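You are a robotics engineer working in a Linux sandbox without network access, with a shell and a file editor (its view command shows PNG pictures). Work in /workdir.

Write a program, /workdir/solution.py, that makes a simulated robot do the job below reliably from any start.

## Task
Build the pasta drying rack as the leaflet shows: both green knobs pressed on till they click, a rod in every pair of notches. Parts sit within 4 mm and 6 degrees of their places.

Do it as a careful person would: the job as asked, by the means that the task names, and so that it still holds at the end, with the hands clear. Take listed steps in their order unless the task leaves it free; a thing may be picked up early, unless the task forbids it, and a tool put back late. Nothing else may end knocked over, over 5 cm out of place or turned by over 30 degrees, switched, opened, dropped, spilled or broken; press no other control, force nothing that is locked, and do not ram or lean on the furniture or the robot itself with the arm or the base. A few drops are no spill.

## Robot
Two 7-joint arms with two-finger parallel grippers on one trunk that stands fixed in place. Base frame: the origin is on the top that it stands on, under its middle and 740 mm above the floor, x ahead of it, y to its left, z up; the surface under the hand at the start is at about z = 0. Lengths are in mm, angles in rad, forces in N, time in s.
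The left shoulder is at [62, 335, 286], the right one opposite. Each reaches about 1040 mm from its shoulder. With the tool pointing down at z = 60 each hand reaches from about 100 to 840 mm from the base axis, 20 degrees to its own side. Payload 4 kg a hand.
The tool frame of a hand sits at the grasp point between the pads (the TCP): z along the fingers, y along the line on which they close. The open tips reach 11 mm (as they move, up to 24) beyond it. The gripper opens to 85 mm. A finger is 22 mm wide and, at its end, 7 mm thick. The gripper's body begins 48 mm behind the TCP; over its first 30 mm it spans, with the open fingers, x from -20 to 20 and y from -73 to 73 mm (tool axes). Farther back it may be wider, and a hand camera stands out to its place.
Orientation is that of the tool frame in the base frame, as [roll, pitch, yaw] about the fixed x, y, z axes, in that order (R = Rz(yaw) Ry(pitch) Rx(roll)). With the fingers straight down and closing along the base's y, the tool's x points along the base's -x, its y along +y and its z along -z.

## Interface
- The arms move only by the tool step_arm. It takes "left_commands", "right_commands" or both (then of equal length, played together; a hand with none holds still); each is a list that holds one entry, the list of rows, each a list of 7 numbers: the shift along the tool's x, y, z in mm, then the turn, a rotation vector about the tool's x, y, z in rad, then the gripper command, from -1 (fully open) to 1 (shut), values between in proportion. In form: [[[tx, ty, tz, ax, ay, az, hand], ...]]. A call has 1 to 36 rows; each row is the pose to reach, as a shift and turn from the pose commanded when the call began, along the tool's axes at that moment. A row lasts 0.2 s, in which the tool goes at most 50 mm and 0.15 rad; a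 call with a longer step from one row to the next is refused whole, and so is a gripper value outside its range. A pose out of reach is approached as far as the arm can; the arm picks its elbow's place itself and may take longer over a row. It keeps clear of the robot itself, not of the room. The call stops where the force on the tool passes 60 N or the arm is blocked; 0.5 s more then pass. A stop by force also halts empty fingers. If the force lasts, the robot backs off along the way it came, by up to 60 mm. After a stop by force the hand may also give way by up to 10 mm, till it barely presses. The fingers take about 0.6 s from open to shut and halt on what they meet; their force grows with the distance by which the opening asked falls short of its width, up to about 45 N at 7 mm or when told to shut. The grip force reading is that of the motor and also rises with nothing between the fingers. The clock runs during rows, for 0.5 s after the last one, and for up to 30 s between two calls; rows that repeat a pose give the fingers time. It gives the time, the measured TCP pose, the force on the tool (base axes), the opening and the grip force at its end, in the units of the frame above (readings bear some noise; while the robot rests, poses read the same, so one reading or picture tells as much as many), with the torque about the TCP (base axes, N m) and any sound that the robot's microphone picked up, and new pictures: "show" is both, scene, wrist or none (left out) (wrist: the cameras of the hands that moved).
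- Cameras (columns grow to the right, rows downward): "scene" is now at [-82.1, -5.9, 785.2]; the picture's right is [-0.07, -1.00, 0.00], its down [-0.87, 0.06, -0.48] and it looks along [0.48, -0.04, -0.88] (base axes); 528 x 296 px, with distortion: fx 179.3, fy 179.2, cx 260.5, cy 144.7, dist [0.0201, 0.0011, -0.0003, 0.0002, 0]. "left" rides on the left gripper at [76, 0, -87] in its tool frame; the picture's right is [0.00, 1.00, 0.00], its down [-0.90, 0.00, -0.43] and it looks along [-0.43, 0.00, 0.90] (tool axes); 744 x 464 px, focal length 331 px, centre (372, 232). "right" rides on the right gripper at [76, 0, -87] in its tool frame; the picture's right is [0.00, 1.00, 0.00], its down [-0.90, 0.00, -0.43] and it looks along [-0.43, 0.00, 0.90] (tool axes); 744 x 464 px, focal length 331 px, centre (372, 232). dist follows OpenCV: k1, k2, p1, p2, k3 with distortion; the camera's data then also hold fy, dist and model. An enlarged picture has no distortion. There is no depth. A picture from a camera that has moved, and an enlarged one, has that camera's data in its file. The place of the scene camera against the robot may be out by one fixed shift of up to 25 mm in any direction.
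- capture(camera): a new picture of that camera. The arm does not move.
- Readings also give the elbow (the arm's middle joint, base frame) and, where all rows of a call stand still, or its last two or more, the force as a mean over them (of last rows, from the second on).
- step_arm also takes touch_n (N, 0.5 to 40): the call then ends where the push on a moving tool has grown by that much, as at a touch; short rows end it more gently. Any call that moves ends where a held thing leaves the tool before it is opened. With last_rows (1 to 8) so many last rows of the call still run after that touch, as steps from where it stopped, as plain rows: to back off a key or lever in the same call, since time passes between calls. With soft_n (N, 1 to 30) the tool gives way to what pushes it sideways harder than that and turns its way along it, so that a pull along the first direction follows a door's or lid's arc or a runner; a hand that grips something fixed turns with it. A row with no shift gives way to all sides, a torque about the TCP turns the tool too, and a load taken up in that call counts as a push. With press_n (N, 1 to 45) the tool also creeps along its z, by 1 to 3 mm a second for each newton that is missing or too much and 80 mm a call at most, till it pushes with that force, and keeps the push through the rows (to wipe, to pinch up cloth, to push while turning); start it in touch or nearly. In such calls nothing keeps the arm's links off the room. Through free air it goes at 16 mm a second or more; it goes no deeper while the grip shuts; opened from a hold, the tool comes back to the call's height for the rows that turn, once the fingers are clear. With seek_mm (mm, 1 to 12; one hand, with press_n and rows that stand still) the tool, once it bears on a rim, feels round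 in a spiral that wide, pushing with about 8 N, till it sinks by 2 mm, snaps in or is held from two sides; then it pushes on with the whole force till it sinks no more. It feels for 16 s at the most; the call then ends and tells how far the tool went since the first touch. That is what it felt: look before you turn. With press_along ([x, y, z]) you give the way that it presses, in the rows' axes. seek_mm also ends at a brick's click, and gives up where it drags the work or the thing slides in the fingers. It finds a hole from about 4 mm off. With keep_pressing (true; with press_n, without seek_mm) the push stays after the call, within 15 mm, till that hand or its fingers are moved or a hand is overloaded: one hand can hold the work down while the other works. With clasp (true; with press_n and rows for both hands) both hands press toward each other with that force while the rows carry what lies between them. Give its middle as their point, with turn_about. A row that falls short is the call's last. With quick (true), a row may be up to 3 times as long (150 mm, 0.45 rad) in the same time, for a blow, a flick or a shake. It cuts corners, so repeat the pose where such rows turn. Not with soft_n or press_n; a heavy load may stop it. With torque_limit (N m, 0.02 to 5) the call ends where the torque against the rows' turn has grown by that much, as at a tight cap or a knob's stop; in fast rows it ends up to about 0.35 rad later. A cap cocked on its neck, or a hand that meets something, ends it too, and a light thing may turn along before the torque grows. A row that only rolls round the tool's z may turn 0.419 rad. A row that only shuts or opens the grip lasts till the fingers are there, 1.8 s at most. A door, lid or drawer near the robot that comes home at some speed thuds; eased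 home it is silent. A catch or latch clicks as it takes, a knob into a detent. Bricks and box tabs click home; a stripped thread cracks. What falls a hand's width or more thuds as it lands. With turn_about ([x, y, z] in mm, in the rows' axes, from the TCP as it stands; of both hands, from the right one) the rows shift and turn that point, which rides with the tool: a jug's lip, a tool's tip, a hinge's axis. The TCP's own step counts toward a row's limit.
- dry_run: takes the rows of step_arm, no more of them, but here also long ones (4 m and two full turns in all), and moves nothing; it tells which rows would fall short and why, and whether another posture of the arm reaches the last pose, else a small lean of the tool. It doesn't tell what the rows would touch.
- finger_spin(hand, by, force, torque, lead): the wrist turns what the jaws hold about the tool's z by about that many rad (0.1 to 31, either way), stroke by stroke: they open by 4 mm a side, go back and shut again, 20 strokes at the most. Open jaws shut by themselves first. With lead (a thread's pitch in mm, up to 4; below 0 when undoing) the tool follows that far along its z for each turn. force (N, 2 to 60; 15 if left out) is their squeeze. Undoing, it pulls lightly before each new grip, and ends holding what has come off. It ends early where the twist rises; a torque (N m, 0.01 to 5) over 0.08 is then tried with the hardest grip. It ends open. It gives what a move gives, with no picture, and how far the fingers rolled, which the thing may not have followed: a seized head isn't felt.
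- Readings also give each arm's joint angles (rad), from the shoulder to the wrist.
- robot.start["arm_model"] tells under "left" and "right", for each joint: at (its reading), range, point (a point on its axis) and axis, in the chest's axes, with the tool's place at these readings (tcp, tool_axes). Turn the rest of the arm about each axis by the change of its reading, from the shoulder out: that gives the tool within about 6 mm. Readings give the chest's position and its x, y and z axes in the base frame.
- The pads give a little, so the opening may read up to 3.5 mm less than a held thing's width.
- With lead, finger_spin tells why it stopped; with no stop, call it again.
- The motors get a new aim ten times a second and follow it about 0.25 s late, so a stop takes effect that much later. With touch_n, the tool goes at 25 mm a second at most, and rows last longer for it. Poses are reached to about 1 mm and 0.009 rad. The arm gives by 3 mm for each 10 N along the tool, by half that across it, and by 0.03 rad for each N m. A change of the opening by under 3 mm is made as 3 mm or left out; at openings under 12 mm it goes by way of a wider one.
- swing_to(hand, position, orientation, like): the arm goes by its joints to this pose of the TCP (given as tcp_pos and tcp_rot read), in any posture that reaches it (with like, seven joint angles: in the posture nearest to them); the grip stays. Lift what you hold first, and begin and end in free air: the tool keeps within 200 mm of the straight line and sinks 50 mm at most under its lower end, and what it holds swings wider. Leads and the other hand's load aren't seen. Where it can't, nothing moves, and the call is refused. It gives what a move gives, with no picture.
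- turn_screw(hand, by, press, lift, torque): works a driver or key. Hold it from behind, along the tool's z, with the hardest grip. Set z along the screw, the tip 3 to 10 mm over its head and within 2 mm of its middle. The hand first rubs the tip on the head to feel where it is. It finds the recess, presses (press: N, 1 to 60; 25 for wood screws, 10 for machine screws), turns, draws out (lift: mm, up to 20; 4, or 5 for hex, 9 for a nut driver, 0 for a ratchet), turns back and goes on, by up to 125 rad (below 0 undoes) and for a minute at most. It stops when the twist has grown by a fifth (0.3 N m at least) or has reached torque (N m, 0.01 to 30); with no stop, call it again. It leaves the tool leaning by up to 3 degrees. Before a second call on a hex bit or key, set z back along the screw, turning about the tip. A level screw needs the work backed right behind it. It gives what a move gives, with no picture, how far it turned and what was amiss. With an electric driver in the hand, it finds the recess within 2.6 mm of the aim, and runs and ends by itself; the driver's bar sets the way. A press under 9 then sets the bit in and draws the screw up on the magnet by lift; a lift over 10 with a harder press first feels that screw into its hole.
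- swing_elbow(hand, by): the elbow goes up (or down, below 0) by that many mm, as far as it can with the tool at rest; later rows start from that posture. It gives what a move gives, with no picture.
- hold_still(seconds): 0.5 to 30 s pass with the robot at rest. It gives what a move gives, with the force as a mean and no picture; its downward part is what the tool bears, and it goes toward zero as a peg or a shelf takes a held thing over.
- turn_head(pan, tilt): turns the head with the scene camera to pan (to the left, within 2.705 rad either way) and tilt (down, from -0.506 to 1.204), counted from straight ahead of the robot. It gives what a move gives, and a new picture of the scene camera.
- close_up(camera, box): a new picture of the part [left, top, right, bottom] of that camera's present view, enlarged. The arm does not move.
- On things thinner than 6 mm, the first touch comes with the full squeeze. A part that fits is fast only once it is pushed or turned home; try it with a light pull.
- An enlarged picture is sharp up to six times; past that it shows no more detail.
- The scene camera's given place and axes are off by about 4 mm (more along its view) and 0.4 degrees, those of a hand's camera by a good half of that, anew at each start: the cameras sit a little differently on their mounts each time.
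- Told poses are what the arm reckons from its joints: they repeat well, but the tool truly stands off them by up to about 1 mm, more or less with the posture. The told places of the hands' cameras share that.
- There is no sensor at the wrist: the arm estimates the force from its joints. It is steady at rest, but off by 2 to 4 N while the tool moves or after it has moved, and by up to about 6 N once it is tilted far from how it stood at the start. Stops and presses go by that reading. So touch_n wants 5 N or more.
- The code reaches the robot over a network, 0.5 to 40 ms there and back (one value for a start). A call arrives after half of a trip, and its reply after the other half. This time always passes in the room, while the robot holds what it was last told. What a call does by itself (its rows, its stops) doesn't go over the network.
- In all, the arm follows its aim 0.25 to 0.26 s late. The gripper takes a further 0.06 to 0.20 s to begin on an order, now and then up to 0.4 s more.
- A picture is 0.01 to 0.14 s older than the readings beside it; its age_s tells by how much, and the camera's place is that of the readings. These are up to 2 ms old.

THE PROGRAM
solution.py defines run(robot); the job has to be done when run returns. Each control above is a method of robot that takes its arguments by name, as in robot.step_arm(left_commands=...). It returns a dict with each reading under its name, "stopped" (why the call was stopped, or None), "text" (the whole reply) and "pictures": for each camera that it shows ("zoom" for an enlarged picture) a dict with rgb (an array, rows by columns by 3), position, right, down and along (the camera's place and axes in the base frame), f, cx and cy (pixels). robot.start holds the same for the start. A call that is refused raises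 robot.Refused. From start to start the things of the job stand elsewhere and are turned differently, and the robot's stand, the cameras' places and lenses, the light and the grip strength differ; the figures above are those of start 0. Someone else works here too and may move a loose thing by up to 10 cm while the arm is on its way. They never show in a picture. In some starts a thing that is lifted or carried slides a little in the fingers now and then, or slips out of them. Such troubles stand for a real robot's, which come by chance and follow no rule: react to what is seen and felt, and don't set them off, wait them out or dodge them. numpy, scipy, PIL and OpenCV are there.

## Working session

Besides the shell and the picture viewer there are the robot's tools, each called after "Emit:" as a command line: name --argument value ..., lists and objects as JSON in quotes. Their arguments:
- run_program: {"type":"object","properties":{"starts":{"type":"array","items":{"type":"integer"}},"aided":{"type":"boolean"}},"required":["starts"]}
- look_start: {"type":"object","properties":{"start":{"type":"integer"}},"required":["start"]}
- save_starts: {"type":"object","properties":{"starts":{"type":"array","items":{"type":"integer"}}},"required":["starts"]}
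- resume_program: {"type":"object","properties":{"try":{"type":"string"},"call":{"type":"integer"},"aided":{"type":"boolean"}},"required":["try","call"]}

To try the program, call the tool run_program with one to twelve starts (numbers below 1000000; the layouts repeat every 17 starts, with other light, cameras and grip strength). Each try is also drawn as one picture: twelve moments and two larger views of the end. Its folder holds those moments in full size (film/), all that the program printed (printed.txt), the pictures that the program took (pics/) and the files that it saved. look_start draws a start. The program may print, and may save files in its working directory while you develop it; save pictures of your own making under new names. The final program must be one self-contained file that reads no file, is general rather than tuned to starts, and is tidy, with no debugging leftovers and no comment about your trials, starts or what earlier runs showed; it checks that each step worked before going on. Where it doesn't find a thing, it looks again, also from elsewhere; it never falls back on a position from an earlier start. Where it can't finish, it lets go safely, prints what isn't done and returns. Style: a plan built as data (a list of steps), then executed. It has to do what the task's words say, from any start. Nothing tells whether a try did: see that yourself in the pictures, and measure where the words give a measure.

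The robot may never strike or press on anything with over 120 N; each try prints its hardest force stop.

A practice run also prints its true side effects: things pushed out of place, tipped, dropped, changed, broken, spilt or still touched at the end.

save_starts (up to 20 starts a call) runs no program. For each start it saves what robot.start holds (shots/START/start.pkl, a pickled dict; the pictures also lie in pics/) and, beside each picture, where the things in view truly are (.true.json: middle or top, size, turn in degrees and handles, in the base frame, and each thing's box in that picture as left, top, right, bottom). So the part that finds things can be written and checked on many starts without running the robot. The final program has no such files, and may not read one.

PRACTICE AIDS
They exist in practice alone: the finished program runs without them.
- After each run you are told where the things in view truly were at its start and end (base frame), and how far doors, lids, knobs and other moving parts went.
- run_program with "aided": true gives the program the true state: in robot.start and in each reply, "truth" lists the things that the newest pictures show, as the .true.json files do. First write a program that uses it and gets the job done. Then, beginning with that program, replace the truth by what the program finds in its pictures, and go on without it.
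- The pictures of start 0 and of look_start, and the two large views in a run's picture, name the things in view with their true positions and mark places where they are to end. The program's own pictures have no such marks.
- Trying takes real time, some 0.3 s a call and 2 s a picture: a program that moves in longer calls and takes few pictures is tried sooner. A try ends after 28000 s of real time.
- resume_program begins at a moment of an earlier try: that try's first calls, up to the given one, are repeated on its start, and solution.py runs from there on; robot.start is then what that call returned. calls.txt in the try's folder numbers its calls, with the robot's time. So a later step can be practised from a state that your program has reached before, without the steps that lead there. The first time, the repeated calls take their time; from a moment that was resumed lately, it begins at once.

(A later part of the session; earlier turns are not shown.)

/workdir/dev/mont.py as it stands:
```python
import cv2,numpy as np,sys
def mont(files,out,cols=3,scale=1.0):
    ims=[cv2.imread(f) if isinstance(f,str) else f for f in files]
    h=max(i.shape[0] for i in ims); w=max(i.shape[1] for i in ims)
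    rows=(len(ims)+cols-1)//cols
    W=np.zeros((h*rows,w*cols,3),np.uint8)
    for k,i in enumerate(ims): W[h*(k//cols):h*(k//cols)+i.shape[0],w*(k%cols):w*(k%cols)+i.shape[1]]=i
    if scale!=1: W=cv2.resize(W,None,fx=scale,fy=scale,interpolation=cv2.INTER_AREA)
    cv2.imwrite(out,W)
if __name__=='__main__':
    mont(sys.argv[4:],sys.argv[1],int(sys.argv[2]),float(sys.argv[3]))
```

```bash
cd /workdir; cat src/c_kinematics.py src/d_vision.py
```

```text
# ----------------------------------------------------------------------------
# Arm kinematics
# ----------------------------------------------------------------------------

UPPER_ARM, FOREARM, WRIST_TO_TCP = 420.8, 314.4, 309.5


class Kinematics:
    """Forward and inverse kinematics of one arm, for many postures at once."""

    def __init__(self, model, chest):
        self.at = np.array(model["at"], float)
        self.low, self.high = np.array(model["range"], float).T
        self.points = apply(chest, model["point"])
        self.axes = unit(np.array(model["axis"]) @ chest[:3, :3].T)
        tool_axes = Rotation.from_matrix(np.array(model["tool_axes"]).T).as_matrix()
        self.tool = chest @ pose(model["tcp"], tool_axes)
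        self.cross = np.array([np.cross(np.eye(3), axis) for axis in self.axes])
        _, points, axes = self.forward(np.zeros((1, 7)))
        self.shoulder = np.r_[points[0, 0, :2], points[0, 1, 2]]
        self.sign = np.sign(axes[0].sum(axis=1))

    def forward(self, joints):
        """The tool poses and each joint's point and axis."""
        count = len(joints)
        turn, move = np.tile(np.eye(3), (count, 1, 1)), np.zeros((count, 3))
        points, axes = np.empty((count, 7, 3)), np.empty((count, 7, 3))
        for j, cross in enumerate(self.cross):
            points[:, j] = turn @ self.points[j] + move
            axes[:, j] = turn @ self.axes[j]
            angle = (joints[:, j] - self.at[j])[:, None, None]
            turn = turn @ (np.eye(3) + np.sin(angle) * cross + (1 - np.cos(angle)) * (cross @ cross))
            move = points[:, j] - turn @ self.points[j]
        tools = np.tile(np.eye(4), (count, 1, 1))
        tools[:, :3, :3] = turn @ self.tool[:3, :3]
        tools[:, :3, 3] = turn @ self.tool[:3, 3] + move
        return tools, points, axes

    def polish(self, targets, joints, rounds=6):
        """The nearest postures that reach the targets, and whether they do."""
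        joints = np.array(joints, float)
        for index in range(rounds + 1):
            tools, points, axes = self.forward(joints)
            twist = Rotation.from_matrix(targets[:, :3, :3] @ tools[:, :3, :3].transpose(0, 2, 1))
            error = np.c_[(targets[:, :3, 3] - tools[:, :3, 3]) / 300, twist.as_rotvec()]
            if index == rounds:
                return joints, np.linalg.norm(error, axis=1) < 0.003
            jac = np.concatenate([np.cross(axes, tools[:, None, :3, 3] - points) / 300, axes], axis=2)
            step = jac @ np.linalg.solve(jac.transpose(0, 2, 1) @ jac + 3e-4 * np.eye(6), error[..., None])
            joints += np.clip(step[..., 0], -0.35, 0.35)

    def guess(self, targets, swivel):
        """Elbow-up postures of the idealised arm, the elbow swung by swivel about the shoulder-wrist line."""
        reach = targets[:, :3, 3] - WRIST_TO_TCP * targets[:, :3, 2] - self.shoulder
        length = np.linalg.norm(reach, axis=1, keepdims=True)
        along = reach / length
        up = unit(Z - along * along[:, 2:])
        swivel = np.reshape(swivel, (-1, 1))
        out = np.cos(swivel) * up + np.sin(swivel) * np.cross(along, up)
        cosine = np.clip((UPPER_ARM**2 + length**2 - FOREARM**2) / (2 * UPPER_ARM * length), -1, 0.9999)
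        upper = cosine * along + np.sqrt(1 - cosine**2) * out
        fore = unit(reach - UPPER_ARM * upper)
        hinge = unit(np.cross(upper, fore))
        first = Rotation.from_matrix(np.stack([np.cross(hinge, upper), hinge, upper], axis=2))
        second = np.stack([np.cross(hinge, fore), hinge, fore], axis=1)
        last = second @ targets[:, :3, :3] @ np.diag([-1.0, -1.0, 1.0])
        bend = np.arccos(np.clip((upper * fore).sum(axis=1), -1, 1))
        return np.c_[self._ball(first.as_matrix(), True), bend, self._ball(last, False)] * self.sign

    @staticmethod
    def _ball(turn, untwisted_link):
        """z-y-z angles of a shoulder or wrist, on the branch that keeps the arm's links untwisted."""
        angles = np.c_[np.arctan2(turn[:, 1, 2], turn[:, 0, 2]), np.arccos(np.clip(turn[:, 2, 2], -1, 1)),
                       np.arctan2(turn[:, 2, 1], -turn[:, 2, 0])]
        flip = np.abs(angles[:, 2 if untwisted_link else 0]) > 2.2
        angles[flip] = angles[flip] * [1, -1, 1] + [np.pi, 0, np.pi]
        return wrap(angles)

    def slack(self, joints):
        """How far each posture is from its nearest joint limit or from the stretched arm."""
        room = np.minimum(joints - self.low, self.high - joints)
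        room[:, 3] = np.minimum(room[:, 3] * 1.5, joints[:, 3] - 0.35)
        return room.min(axis=1)

    def solve(self, targets, swivel):
        """Postures for the targets, and their slack (negative where there is none)."""
        joints, reached = self.polish(targets, self.guess(targets, swivel), rounds=4)
        return joints, np.where(reached, self.slack(joints), -1.0)
# ----------------------------------------------------------------------------
# Pictures, colours and the fitting of shapes to pictures
# ----------------------------------------------------------------------------

CAMERA_MOUNT = pose((76, 0, -87), np.array([[0, -0.902, -0.4317], [1, 0, 0], [0, -0.4317, 0.902]]))
SPACING = 4.0


def ramp(values, low, high):
    return np.clip((values - low) / (high - low), 0, 1)


def tints(rgb):
    """Redness, yellowness and brightness, on a log scale."""
    log = np.log(np.asarray(rgb, np.float32) + 4)
    return np.stack([log[..., 0] - log[..., 1], log[..., 1] - log[..., 2], log.mean(axis=-1)], axis=-1)


def table_tint(rgb):
    """The tint of the bare table top, which is the commonest bright, yellowish colour in view."""
    values = tints(cv2.GaussianBlur(rgb[:300], (0, 0), 1.5)[::3, ::3]).reshape(-1, 3)
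    values = values[values[:, 2] > np.percentile(values[:, 2], 40)]
    centre = np.array([0.16, 0.27, np.median(values[:, 2])])
    for radius in (0.16, 0.12, 0.09, 0.07):
        near = np.linalg.norm(values[:, :2] - centre[:2], axis=1) < radius
        if near.sum() > 50:
            centre = np.median(values[near], axis=0)
    return centre


def likeness(colour, tint):
    """How much tints, taken relative to the table's, look like a material (0 to 1)."""
    red, yellow, light = np.moveaxis(tint, -1, 0)
    if colour == "walnut":
        return ramp(red - 0.6 * np.maximum(yellow, 0), 0.0, 0.09) * ramp(-light, 0.15, 0.4) * ramp(-yellow, -0.35, -0.2)
    if colour == "green":
        return ramp(-red, 0.24, 0.4) * ramp(yellow, -0.2, -0.05)
    if colour == "brass":
        return ramp(yellow - np.maximum(red, 0), 0.22, 0.42) * ramp(red, -0.25, -0.12)
    if colour == "marble":
        return ramp(-yellow, 0.05, 0.12) * ramp(light, -0.3, -0.05)
    if colour == "mat":
        return ramp(-yellow - red, 0.22, 0.32) * ramp(-light, 0.05, 0.25) * ramp(light, -1.5, -1.1) * ramp(red, -0.4, -0.3)
    if colour == "beech":
        return ramp(yellow + red, 0.05, 0.17) * ramp(yellow - 0.7 * red, -0.02, 0.05) * ramp(-yellow, -0.6, -0.45)
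    return ramp(-np.hypot(red, yellow), -0.14, -0.08) * ramp(light, -0.6, -0.4)


class View:
    """A picture of a hand camera, with the camera's and the tool's pose in some frame."""

    def __init__(self, picture, width, table, correction=np.eye(4)):
        axes = np.array([picture["right"], picture["down"], picture["along"]], float).T
        self.told = pose(picture["position"], Rotation.from_matrix(axes).as_matrix())
        self.tool = self.told @ inverse(CAMERA_MOUNT)
        self.camera = self.told @ correction
        self.focal = float(picture["f"])
        self.coarseness = np.sqrt(self.focal / 331)
        self.centre = np.array([picture["cx"], picture["cy"]], float) - 0.5
        self.image = cv2.GaussianBlur(np.asarray(picture["rgb"], np.float32), (0, 0), 0.7)
        self.size = np.array(self.image.shape[1::-1])
        self.gripper = gripper_shape(width)
        self.table = table

    def project(self, points):
        return project(self, apply(inverse(self.camera), points))

    def depth(self, points):
        return apply(inverse(self.camera), points)[..., 2]

    def inside(self, pixels, margin=3):
        return ((pixels >= margin) & (pixels <= self.size - 1 - margin)).all(axis=-1)

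    def sample(self, pixels):
        grid = np.asarray(pixels, np.float32)
        return cv2.remap(self.image, grid[..., 0], grid[..., 1], cv2.INTER_LINEAR, borderMode=cv2.BORDER_REPLICATE)

    def like(self, colour, rgb=None):
        return likeness(colour, tints(self.image if rgb is None else rgb) - self.table)

    def sees(self, points, others=()):
        """Whether the points are in the picture and hidden neither by the fingers nor by other things."""
        seen = self.inside(self.project(points)) & (self.depth(points) > 20)
        for shape, place, grow in [(self.gripper, self.tool, 1.2)] + [(o.shape, o.pose, 0.3) for o in others]:
            if seen.any():
                back = inverse(place)
                seen[seen] = ~shape.blocks(apply(back, points[seen]), apply(back, self.camera[:3, 3]), grow)
        return seen


def project(view, local):
    return view.centre + view.focal * local[..., :2] / np.maximum(local[..., 2:], 1.0)


@dataclass
class Trace:
    """Points on the visible edges of one material in one view, and the picture's edges near each."""
    view: View
    colour: str
    points: np.ndarray
    pixels: np.ndarray
    normals: np.ndarray
    outline: np.ndarray
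    scale: np.ndarray
    offsets: np.ndarray = None
    strengths: np.ndarray = None


def trace(view, shape, place, others=()):
    """Where the shape's edges should appear, a Trace for each material. On an outline the normals point outward."""
    to_camera = inverse(view.camera) @ place
    back = inverse(to_camera)
    tracks = []
    for part in shape.parts:
        edges = [part.edges]
        for vertices in part.rounds:
            hull = cv2.convexHull(np.float32(project(view, apply(to_camera, vertices))), returnPoints=False)[:, 0]
            edges.append(np.stack([vertices[hull], vertices[np.roll(hull, -1)]], axis=1))
        edges = np.concatenate(edges)
        counts = np.maximum(np.linalg.norm(edges[:, 1] - edges[:, 0], axis=1) / 0.4, 1).astype(int)
        which = np.repeat(np.arange(len(edges)), counts)
        step = ((edges[:, 1] - edges[:, 0]) / counts[:, None])[which]
        points = edges[which, 0] + step * (np.arange(len(which)) - (np.cumsum(counts) - counts)[which] + 0.5)[:, None]
        local = apply(to_camera, points)
        pixels = project(view, local)
        along = project(view, apply(to_camera, points + step)) - pixels
        run = np.cumsum(np.minimum(np.linalg.norm(along, axis=1), 50)) // (SPACING * view.coarseness)
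        keep = np.flatnonzero((np.diff(run, prepend=0) > 0) & view.inside(pixels) & (local[:, 2] > 20))
        keep = keep[~shape.blocks(points[keep], back[:3, 3], -0.15)]
        keep = keep[view.sees(apply(place, points[keep]), others)]
        if len(keep) < 3:
            continue
        pixels, scale = pixels[keep], view.focal / local[keep, 2]
        normals = unit(along[keep] @ [[0, 1], [-1, 0]])
        covered = []
        for side in (-1, 1):
            probe = pixels + side * normals * np.maximum(1.0, 0.4 * scale)[:, None]
            rays = np.c_[(probe - view.centre) / view.focal, np.ones(len(probe))] * 3000
            covered.append(part.blocks(apply(back, rays), back[:3, 3]))
        normals[covered[1] & ~covered[0]] *= -1
        tracks.append(Trace(view, part.colour, points[keep], pixels, normals, covered[0] != covered[1], scale))
    return tracks


def match(track, reach):
    """Notes the strongest edges of the picture within reach (mm) across each traced point."""
    view = track.view
    span = np.clip(reach * track.scale, 2.5, 50.0)[:, None]
    offsets = np.arange(-np.ceil(span.max()) - 2, np.ceil(span.max()) + 2.1, 0.5)
    grid = track.pixels[:, None] + offsets[None, :, None] * track.normals[:, None]
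    sideways = (track.normals @ [[0, 1], [-1, 0]])[:, None] * view.coarseness
    profile = sum(view.sample(grid + k * sideways) for k in (-1.2, 0, 1.2)) / 3
    slope = np.linalg.norm(profile[:, 5:-3] - profile[:, 3:-5], axis=2)
    contrast = slope / (np.linalg.norm(profile[:, 4:-4], axis=2) + 40)
    like = view.like(track.colour, profile)
    border = np.maximum(like[:, :-8] - like[:, 8:], -0.3)
    offsets = offsets[4:-4]
    before, after = np.roll(slope, 1, axis=1), np.roll(slope, -1, axis=1)
    peak = (slope >= before) & (slope > after) & (np.abs(offsets) < span) & view.inside(grid[:, 4:-4], 1)
    strength = peak * ramp(contrast, 0.012, 0.06) * (1 + np.minimum(contrast, 0.3)) * np.where(
        track.outline[:, None], 0.3 + 0.7 * border, 0.35)
    fine = np.clip(0.5 * (before - after) / np.minimum(before - 2 * slope + after, -1e-6), -1, 1)
    best = np.argsort(-strength, axis=1)[:, :5]
    track.offsets = np.take_along_axis(offsets + 0.5 * fine, best, axis=1)
    track.strengths = np.take_along_axis(strength, best, axis=1)
    return track


def settle(tracks, frames_of, values, sigma, reach, starts=1):
    """The values (prior: zero, within sigma) that best lay the tracks on the pictures' edges, and their spread.

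    frames_of(values) gives each track's camera-from-shape pose. The search is begun at so many
    starts, spread over the reach, so that it isn't caught by a neighbouring parallel edge.
    """
    def across(guess):
        return np.concatenate([((project(t.view, apply(frame, t.points)) - t.pixels) * t.normals).sum(axis=1)
                               for t, frame in zip(tracks, frames_of(guess))])

    jac = np.stack([(across(values + step) - across(values - step)) / 0.002 for step in np.diag(sigma * 0.001)], axis=1)
    offsets, strengths, scale = (np.concatenate([getattr(t, name) for t in tracks]).astype(np.float32)
                                 for name in ("offsets", "strengths", "scale"))
    noise = np.concatenate([np.full(len(t.points), 0.45 * t.view.coarseness) for t in tracks])
    share = np.concatenate([np.full(len(t.points), (1 + len(t.points) / 30) ** -0.5) for t in tracks])
    outer = (jac[:, :, None] * jac[:, None]).reshape(len(jac), -1)
    eye, here = np.eye(len(values)), values / sigma
    modes = np.linalg.eigh(jac.T @ jac)[1]
    extent = np.minimum(1.0, 0.6 * reach / np.percentile(np.abs(jac @ modes) / scale[:, None] + 1e-9, 98, axis=0))
    changes = (np.random.default_rng(0).normal(size=(starts, len(values))) * extent) @ modes.T
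    changes[0] = 0
    for factor in (0.45, 0.3, 0.2, 0.13, 0.08, 0.05, 0.05):
        width = np.maximum(factor * reach * scale, 1.3 * noise).astype(np.float32)
        miss = offsets - (changes @ jac.T).astype(np.float32)[..., None]
        pull = strengths / (1 + (miss / width[:, None]) ** 2) ** 2
        nearest = pull.argmax(axis=2)
        pull = pull.max(axis=2) * share
        weight = pull / noise**2
        normal = (weight @ outer).reshape(-1, *eye.shape) + eye
        wanted = offsets[np.arange(len(offsets)), nearest]
        changes = np.linalg.solve(normal, ((weight * wanted) @ jac - here)[..., None])[..., 0]
    best = np.argmax(pull.sum(axis=1) - 0.5 * ((here + changes) ** 2).sum(axis=1))
    return values + changes[best] * sigma, sigma * np.sqrt(np.diag(np.linalg.inv(normal[best])))


def search_rounds(reach):
    """The reach (mm) and the number of starts of each round of a fit."""
    rounds = []
    while reach > 1.6:
        rounds.append((reach, 60))
        reach /= 2.2
    return rounds + [(1.5, 12), (0.8, 1)]


@dataclass
class Fit:
    """A fitted pose. support: the share of the outline found; evidence: edge found less edge missing (mm)."""
    pose: np.ndarray
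    spread: np.ndarray = None
    support: float = 0.0
    evidence: float = 0.0
    fill: float = 0.0
    length: float = 0.0

    @property
    def good(self):
        return self.support > 0.65 and self.fill > 0.35 and self.length > 20


def fit(shape, start, views, sigma, reach, others=(), frame=None):
    """Fits the shape's pose to the views. sigma: how far it may shift and turn in the frame (default: at its middle)."""
    if frame is None:
        frame = start @ shift(*np.mean(shape.bounds, axis=0))
    sigma, inner = np.asarray(sigma, float), inverse(frame) @ start
    values, spread = np.zeros(6), sigma

    def placed(guess):
        return frame @ pose(guess[:3], guess[3:]) @ inner

    for width, starts in search_rounds(reach):
        tracks = [match(t, width) for view in views for t in trace(view, shape, placed(values), others)]
        if not tracks:
            return Fit(start, sigma)
        backs = [inverse(t.view.camera) for t in tracks]
        values, spread = settle(tracks, lambda guess: np.array(backs) @ placed(guess), values, sigma, width, starts)
    return judge(shape, placed(values), views, others, spread)


def judge(shape, place, views, others=(), spread=None):
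    """How well the views bear out that the shape is at this place."""
    columns = []
    for track in [match(t, 0.8) for view in views for t in trace(view, shape, place, others)]:
        near = np.abs(track.offsets) < np.maximum(1.1, 0.6 * track.scale)[:, None]
        inward = track.pixels - track.normals * np.maximum(2.0, 1.2 * track.scale)[:, None]
        columns.append(np.c_[(near & (track.strengths > 0.08)).any(axis=1), track.outline,
                             SPACING * track.view.coarseness / track.scale,
                             track.view.like(track.colour, track.view.sample(inward[None]))[0]])
    if not columns or not np.concatenate(columns)[:, 1].any():
        return Fit(place, spread)
    hits, outline, lengths, fills = np.concatenate(columns).T
    outline = outline > 0
    return Fit(place, spread, float(hits[outline].mean()), float((lengths * (1.8 * hits - 0.8)).sum()),
               float(fills[outline].mean()), float(lengths[outline].sum()))


def table_brightness(rgb, table):
    """The table's brightness in this picture, whose exposure is its own."""
    values = tints(cv2.GaussianBlur(rgb, (0, 0), 1.5)[::4, ::4]).reshape(-1, 3)
    bare = (np.linalg.norm(values[:, :2] - table[:2], axis=1) < 0.07) & (values[:, 2] > table[2] - 0.6)
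    return float(np.median(values[bare, 2])) if bare.mean() > 0.03 else table[2]


def exposure_step(view, zoomed, box):
    """How much brighter an enlarged picture is than the part of the view that it shows."""
    left, top, right, bottom = np.round(box).astype(int)
    return float(tints(zoomed.image[::4, ::4])[..., 2].mean() - tints(view.image[top:bottom, left:right])[..., 2].mean())
```

```bash
cd /workdir; cat src/f_hand.py dev/lib.py dev/exp_common.py dev/exp1.py
```

```text
# ----------------------------------------------------------------------------
# One arm with its gripper and camera
# ----------------------------------------------------------------------------

FULL_OPENING = 85.0


class Hand:
    """Moves one arm in base-frame poses and takes pictures with its camera."""

    def __init__(self, robot, name, readings):
        self.robot, self.name, self.readings = robot, name, readings
        chest = pose(readings["chest position"], np.array(readings["chest axes"], float).T)
        self.arm = Kinematics(readings["arm_model"][name], chest)
        self.aim = self.pose
        self.opening = self.width
        self.correction = np.eye(4)
        self.table = table_tint(readings["pictures"][name]["rgb"])
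        self.held = None
        self.heard = ""

    @property
    def pose(self):
        turn = Rotation.from_euler("xyz", self.readings[self.name + "_tcp_rot"]).as_matrix()
        return pose(self.readings[self.name + "_tcp_pos"], turn)

    @property
    def joints(self):
        return np.array(self.readings[self.name + "_joint angles"], float)

    @property
    def width(self):
        return float(self.readings[self.name + "_width"])

    @property
    def force(self):
        return np.array(self.readings[self.name + "_force"], float)

    def note(self, reply, aim=None):
        """Keeps the readings of a reply; returns why the call stopped, if it did."""
        self.readings.update({key: value for key, value in reply.items() if key != "pictures"})
        self.heard += reply["text"]
        if aim is not None:
            distance, angle = gap(aim, self.pose)
            self.aim = self.pose if reply["stopped"] or distance > 2.5 or angle > 0.02 else aim
        return reply["stopped"]

    def rows(self, target, speed=40.0, turn_speed=0.12):
        change = inverse(self.aim) @ target
        step = np.r_[change[:3, 3], turn_of(change)]
        count = int(max(1, np.ceil(np.linalg.norm(step[:3]) / speed), np.ceil(np.linalg.norm(step[3:]) / turn_speed)))
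        return [[*(step * k / min(count, 34)).tolist(), self.grip] for k in range(1, min(count, 34) + 1)]

    @property
    def grip(self):
        return float(np.clip(1 - 2 * self.opening / FULL_OPENING, -1, 1))

    def play(self, rows, aim, **options):
        return self.note(self.robot.step_arm(**{self.name + "_commands": [rows]}, **options), aim)

    def go(self, target, speed=40.0, rest=0, **options):
        """A straight move, at speed mm a row; returns why it stopped, if it did."""
        rows = self.rows(target, speed)
        return self.play(rows + rows[-1:] * rest, target, **options)

    def swing(self, target, joints):
        angles = Rotation.from_matrix(target[:3, :3]).as_euler("xyz")
        return self.note(self.robot.swing_to(hand=self.name, position=target[:3, 3].tolist(),
                                             orientation=angles.tolist(), like=joints.tolist()), target)

    def set_opening(self, opening):
        self.opening = opening
        return self.go(self.aim, rest=2)

    def press(self, force, direction, rows=5, **options):
        """Creeps along a base-frame direction till it pushes with this force."""
        along = (self.aim[:3, :3].T @ direction).tolist()
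        stopped = self.play([[0.0] * 6 + [self.grip]] * rows, None, press_n=force, press_along=along, **options)
        self.aim = self.pose
        return stopped

    def wait(self, seconds=0.5):
        self.note(self.robot.hold_still(seconds=seconds))

    def look(self):
        """A picture taken at rest."""
        self.wait()
        return self.view(self.robot.capture(camera=self.name)["pictures"][self.name])

    def view(self, picture):
        view = View(picture, self.width, self.table, self.correction)
        view.table = np.r_[self.table[:2], table_brightness(picture["rgb"], self.table)]
        return view

    def zoom(self, view, points, margin=8.0):
        """An enlarged picture of these points, with a margin in mm; None if they are out of the picture."""
        points = np.atleast_2d(points)
        pixels = view.project(points)
        if not view.inside(pixels.mean(axis=0), -10):
            return None
        pad = margin * view.focal / view.depth(points).min()
        share = np.clip(((np.ptp(pixels, axis=0) + 2 * pad) / view.size).max(), 1 / 5, 0.8)
        half = view.size * share / 2
        centre = np.clip((pixels.min(axis=0) + pixels.max(axis=0)) / 2, half, view.size - half)
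        box = np.r_[centre - half, centre + half]
        zoomed = View(self.robot.close_up(camera=self.name, box=box.tolist())["pictures"]["zoom"],
                      self.width, view.table, self.correction)
        zoomed.table = view.table + [0, 0, exposure_step(view, zoomed, box)]
        return zoomed
import glob, pickle, time, sys, json, os
for _f in sorted(glob.glob('/workdir/src/[a-y]_*.py')): exec(compile(open(_f).read(),_f,'exec'))
np.set_printoptions(precision=3,suppress=True,linewidth=200)
sys.path.insert(0,'/workdir/dev')
from mont import mont
def overlay(view,things,others=(),gain=1.0):
    im=np.clip(view.image[:,:,::-1]*gain,0,255).astype('u1').copy()
    for t in things:
      for tr in trace(view,t.shape,t.pose,[o for o in others if o is not t]):
        for p,o in zip(tr.pixels,tr.outline): cv2.circle(im,(int(p[0]*16),int(p[1]*16)),14,(0,255,0) if o else (255,255,0),-1,shift=4)
    return im
def show(T): return f'{np.round(T[:3,3],2)} rpy{np.round(np.degrees(Rotation.from_matrix(T[:3,:3]).as_euler("xyz")),2)}'
def showfit(f): return f'{show(f.pose)} sup {f.support:.2f} ev {f.evidence:.0f} fill {f.fill:.2f} len {f.length:.0f} spread {f.spread}'
def loadpic(path):
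    p=json.load(open(path[:-4]+'.json')); p['rgb']=cv2.imread(path)[:,:,::-1].copy(); return p
import pickle,time
np.set_printoptions(precision=3,suppress=True,linewidth=200)
def overlay(view,things,others=(),gain=1.0):
    im=np.clip(view.image[:,:,::-1]*gain,0,255).astype('u1').copy()
    for t in things:
      for tr in trace(view,t.shape,t.pose,[o for o in others if o is not t]):
        for p,o in zip(tr.pixels,tr.outline): cv2.circle(im,(int(p[0]*16),int(p[1]*16)),14,(0,255,0) if o else (255,255,0),-1,shift=4)
    return im
def show(T): return f'{np.round(T[:3,3],2)} rpy{np.round(np.degrees(Rotation.from_matrix(T[:3,:3]).as_euler("xyz")),2)}'
def showfit(f): return f'{show(f.pose)} sup {f.support:.2f} ev {f.evidence:.0f} fill {f.fill:.2f} len {f.length:.0f} spread {f.spread}'
N=[0]
def dump(name,views,things):
    for v in views:
        N[0]+=1; cv2.imwrite(f'o{N[0]:03d}_{name}.png',overlay(v,things,things))
def sw(h,T,s=0):
    ss=np.array([s,s+.3,s-.3,s+.6,s-.6]); q,sl=h.arm.solve(np.array([T]*5),ss); k=np.argmax(np.minimum(sl,.3)-.1*np.abs(ss-s)); r=h.swing(T,q[k]); 
    if r or sl[k]<0: print('swing',r,sl)
def state(h,tag,st=None):
    extra=[l for l in h.readings['text'].split('\n') if not l.startswith(('left_','right_','time','chest','head','left joints','right joints'))]
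    print(f'{tag}: t={h.readings["time"]} stop={st} {show(h.pose)} F={h.force} M={h.readings[h.name+"_moment"]} w={h.width} gf={h.readings[h.name+"_grip_force"]} {extra}')
def run(robot):
    rd=dict(robot.start); L=Hand(robot,'left',rd); R=Hand(robot,'right',rd); h=L
    L.correction=pose((.5,-.43,-2.6),(.0013,0,.002))
    R.go(shift(330,-450,400)@TOOL_DOWN)
    base=Thing('base',shift(306.5,-72.3,0)@spin(Z,np.radians(-85.1)))
    for k,(px,py,sx) in enumerate([(443,309.5,105),(436.4,384,-105)]):
        post=Thing('post',shift(px,py,8)@spin(Z,np.radians(5+90)))
        G=shift(0,0,PIN_TOP-42)@TOOL_DOWN
        h.opening=44
        h.go(shift(0,0,110)@post.pose@G)
        h.go(shift(0,0,60)@post.pose@G); st=h.go(post.pose@G); state(h,'down',st)
        h.set_opening(0); state(h,'closed')
        grip=inverse(h.pose)@post.pose
        st=h.go(shift(0,0,70)@h.aim,speed=15); state(h,'lifted',st)
        goal=base.pose@shift(sx*-1,0,SLAB_TOP)@spin(Z,np.pi)
        hover=shift(0,0,32+15)@goal@inverse(grip)
        h.go(shift(400,hover[1,3],290)@pose(turn=h.aim[:3,:3]))
        h.go(hover)
        v=h.look(); post.pose=v.tool@grip
        z=h.zoom(v,apply(post.pose,[[0,0,0],[0,0,-20]]),25)
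        f=fit(post.shape,post.pose,[v,z],[3,.7,3,.006,.05,.01],4,frame=v.tool); grip=inverse(v.tool)@f.pose; post.pose=f.pose; print('held',showfit(f),'grip',show(grip))
        f=fit(base.shape,base.pose,[v,z],[3,3,.7,.002,.002,.02],4,[post]); base.pose=f.pose; print('base',showfit(f))
        dump('hover',[v,z],[post,base])
        goal=base.pose@shift(sx*-1,0,SLAB_TOP)@spin(Z,np.pi)
        h.go(shift(0,0,32+4)@goal@inverse(grip),rest=1)
        for j in range(3):
            e=(h.pose@grip)[:2,3]-goal[:2,3]; print('   rel',show(inverse(goal)@h.pose@grip))
            if np.abs(e).max()<.7: break
            h.go(shift(*-e)@h.aim,rest=1)
        state(h,'before')
        st=h.go(h.aim@shift(0,0,42),touch_n=10); state(h,'insert',st); print('   rel',show(inverse(goal)@h.pose@grip))
        for F in [10,20,35]:
            st=h.press(F,-Z,rows=8); state(h,f'press{F}',st); print('   rel',show(inverse(goal)@h.pose@grip))
        if k==0:
            st=h.go(h.aim@shift(0,0,-8),speed=2); state(h,'pull',st); print('   rel',show(inverse(goal)@h.pose@grip))
            v=h.look(); f=fit(post.shape,h.pose@grip,[v],[3,.7,3,.006,.05,.01],6,[base],frame=v.tool); print('now',showfit(f),show(inverse(v.tool)@f.pose))
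            st=h.press(25,-Z,rows=10); state(h,f'press',st); print('   rel',show(inverse(goal)@h.pose@grip))
        h.set_opening(44); state(h,'opened'); h.go(shift(0,0,80)@h.aim); h.go(h.aim@shift(30,0,0))
        v=h.look(); z=h.zoom(v,apply(goal,[[0,0,190],[0,0,250]]),20)
        f=fit(post.shape,goal,[v,z],[.5,.5,2,.03,.03,.05],5,[base],frame=goal); print('placed',showfit(f),'rel',show(inverse(goal)@f.pose)); post.pose=f.pose; dump('placed',[v,z],[post,base])
```

View /workdir/start0/pics/000_scene.png

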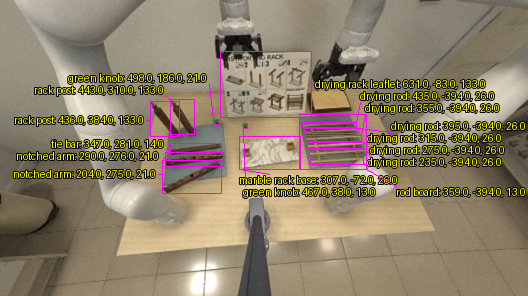

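```bash
cd /workdir; ls runs/006_start0 runs/006_start0/pics start0/pics shots/0 shots/0/pics; cat runs/006_start0/calls.txt | cut -c1-200 | tail -20; python3 -c "
import json
d=json.load(open('shots/0/pics/'+[f for f in __import__('os').listdir('shots/0/pics') if f.endswith('scene.true.json')][0]))
for t in (d if isinstance(d,list) else d.get('things',d)): print(t)
"
```

```text
runs/006_start0:
calls.txt
film
film.png
o001_hover.png
o002_hover.png
o003_placed.png
o004_placed.png
o005_hover.png
o006_hover.png
o007_placed.png
o008_placed.png
pics
printed.txt
solution.py

runs/006_start0/pics:
000_left.json
000_left.png
000_right.json
000_right.png
000_scene.json
000_scene.png
012_left.json
012_left.png
013_zoom.json
013_zoom.png
023_left.json
023_left.png
030_left.json
030_left.png
031_zoom.json
031_zoom.png
042_left.json
042_left.png
043_zoom.json
043_zoom.png
057_left.json
057_left.png
058_zoom.json
058_zoom.png

shots/0:
pics
start.pkl

shots/0/pics:
000_left.json
000_left.png
000_left.true.json
000_right.json
000_right.png
000_right.true.json
000_scene.json
000_scene.png
000_scene.true.json

start0/pics:
000_left.json
000_left.png
000_right.json
000_right.png
000_scene.json
000_scene.png
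29 39.0 s step_arm
30 40.5 s step_arm
31 42.0 s step_arm
32 45.5 s step_arm
33 46.6 s step_arm
34 47.6 s hold_still
35 47.6 s capture
36 47.7 s close_up
37 48.8 s step_arm
38 49.7 s step_arm
39 52.2 s step_arm
40 54.4 s step_arm
41 56.5 s step_arm
42 58.6 s step_arm
43 61.1 s step_arm
44 62.2 s step_arm
45 62.9 s step_arm
46 63.9 s hold_still
47 63.9 s capture
48 64.0 s close_up
{'name': 'marble rack base', 'centre': [307.0, -72.0, 26.0], 'size': [270.0, 130.0, 52.0], 'yaw': -85.0, 'tilt': 0, 'foot_top_z': [0.0, 52.0], 'box': [239, 136, 300, 169]}
{'name': 'rack post', 'centre': [436.0, 384.0, 133.0], 'size': [24.0, 24.0, 249.0], 'yaw': -85.0, 'tilt': 0, 'foot_top_z': [8.0, 257.0], 'box': [150, 101, 179, 136]}
{'name': 'notched arm', 'centre': [204.0, 275.0, 21.0], 'size': [22.0, 256.0, 26.0], 'yaw': -154.0, 'tilt': 0, 'foot_top_z': [8.0, 34.0], 'box': [162, 160, 221, 193]}
{'name': 'rack post', 'centre': [443.0, 310.0, 133.0], 'size': [24.0, 24.0, 249.0], 'yaw': -85.0, 'tilt': 0, 'foot_top_z': [8.0, 257.0], 'box': [170, 99, 194, 134]}
{'name': 'notched arm', 'centre': [290.0, 276.0, 21.0], 'size': [22.0, 256.0, 26.0], 'yaw': 5.0, 'tilt': 0, 'foot_top_z': [8.0, 34.0], 'box': [165, 152, 223, 166]}
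{'name': 'tie bar', 'centre': [347.0, 281.0, 14.0], 'size': [240.0, 22.0, 12.0], 'yaw': -85.0, 'tilt': 0, 'foot_top_z': [8.0, 20.0], 'box': [170, 143, 221, 155]}
{'name': 'drying rod', 'centre': [235.0, -394.0, 26.0], 'size': [12.0, 12.0, 270.0], 'yaw': 180.0, 'tilt': 90, 'foot_top_z': [19.0, 33.0], 'box': [310, 157, 363, 164]}
{'name': 'drying rod', 'centre': [275.0, -394.0, 26.0], 'size': [12.0, 12.0, 270.0], 'yaw': 180.0, 'tilt': 90, 'foot_top_z': [19.0, 33.0], 'box': [309, 149, 366, 155]}
{'name': 'drying rod', 'centre': [315.0, -394.0, 26.0], 'size': [12.0, 12.0, 270.0], 'yaw': 180.0, 'tilt': 90, 'foot_top_z': [19.0, 33.0], 'box': [307, 142, 363, 148]}
{'name': 'drying rod', 'centre': [355.0, -394.0, 26.0], 'size': [12.0, 12.0, 270.0], 'yaw': 180.0, 'tilt': 90, 'foot_top_z': [19.0, 33.0], 'box': [305, 135, 361, 141]}
{'name': 'drying rod', 'centre': [395.0, -394.0, 26.0], 'size': [12.0, 12.0, 270.0], 'yaw': 180.0, 'tilt': 90, 'foot_top_z': [19.0, 33.0], 'box': [304, 128, 358, 133]}
{'name': 'drying rod', 'centre': [435.0, -394.0, 26.0], 'size': [12.0, 12.0, 270.0], 'yaw': 180.0, 'tilt': 90, 'foot_top_z': [19.0, 33.0], 'box': [302, 122, 356, 127]}
{'name': 'green knob', 'centre': [467.0, 38.0, 13.0], 'size': [25.0, 25.0, 26.0], 'yaw': 34.0, 'tilt': 0, 'foot_top_z': [0.0, 26.0], 'box': [243, 123, 247, 128]}
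{'name': 'green knob', 'centre': [498.0, 186.0, 21.0], 'size': [25.0, 25.0, 26.0], 'yaw': 74.0, 'tilt': 0, 'foot_top_z': [8.0, 34.0], 'box': [213, 119, 219, 124]}
{'name': 'drying rack leaflet', 'centre': [631.0, -83.0, 133.0], 'size': [420.0, 193.0, 265.0], 'yaw': -90.0, 'tilt': 0, 'foot_top_z': [0.0, 265.0], 'box': [220, 51, 311, 117]}
{'name': 'rod board', 'centre': [359.0, -394.0, 13.0], 'size': [280.0, 300.0, 26.0], 'yaw': -90.0, 'tilt': 0, 'foot_top_z': [0.0, 26.0], 'box': [299, 114, 366, 169]}
```

```bash
cd /workdir; python3 dev/mont.py pics/m.png 2 1 runs/006_start0/o005_hover.png runs/006_start0/o006_hover.png runs/006_start0/o007_placed.png runs/006_start0/o008_placed.png; tail -8 runs/006_start0/printed.txt | cut -c1-400
```

```text
press10: t=54.4 stop=None [ 316.8 -179.6  228.4] rpy[179.39   0.4  -85.2 ] F=[-0.7  2.3  9. ] M=[0.26, 0.24, -0.17] w=24.0 gf=45.0 []
   rel [-0.48 -0.08 -0.57] rpy[ 0.14 -0.13  0.1 ]
press20: t=56.5 stop=None [ 317.2 -180.1  228.2] rpy[179.45  -0.11 -85.08] F=[-1.4  2.9 19.6] M=[0.13, 0.07, 0.04] w=24.0 gf=45.0 []
   rel [-2.88 -0.64 -0.77] rpy[0.09 0.39 0.21]
press35: t=58.6 stop=None [ 317.4 -182.6  224.6] rpy[179.68  -1.32 -85.2 ] F=[-1.   2.9 32.3] M=[-0.25, 0.18, 0.02] w=24.0 gf=44.7 []
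   rel [-9.73 -1.45 -4.31] rpy[-0.14  1.59  0.09]
opened: t=61.1 stop=None [ 317.4 -182.3  224.8] rpy[179.68  -1.32 -85.2 ] F=[0.  1.2 0. ] M=[-0.23, -0.09, 0.02] w=43.9 gf=0.1 []
placed [ 315.41 -177.36   21.84] rpy[-0.13  0.32 94.87] sup 0.99 ev 646 fill 0.93 len 477 spread [0.349 0.16  0.227 0.001 0.002 0.003] rel [ 0.05  0.04 -0.32] rpy[-0.16  0.43  0.01]
```

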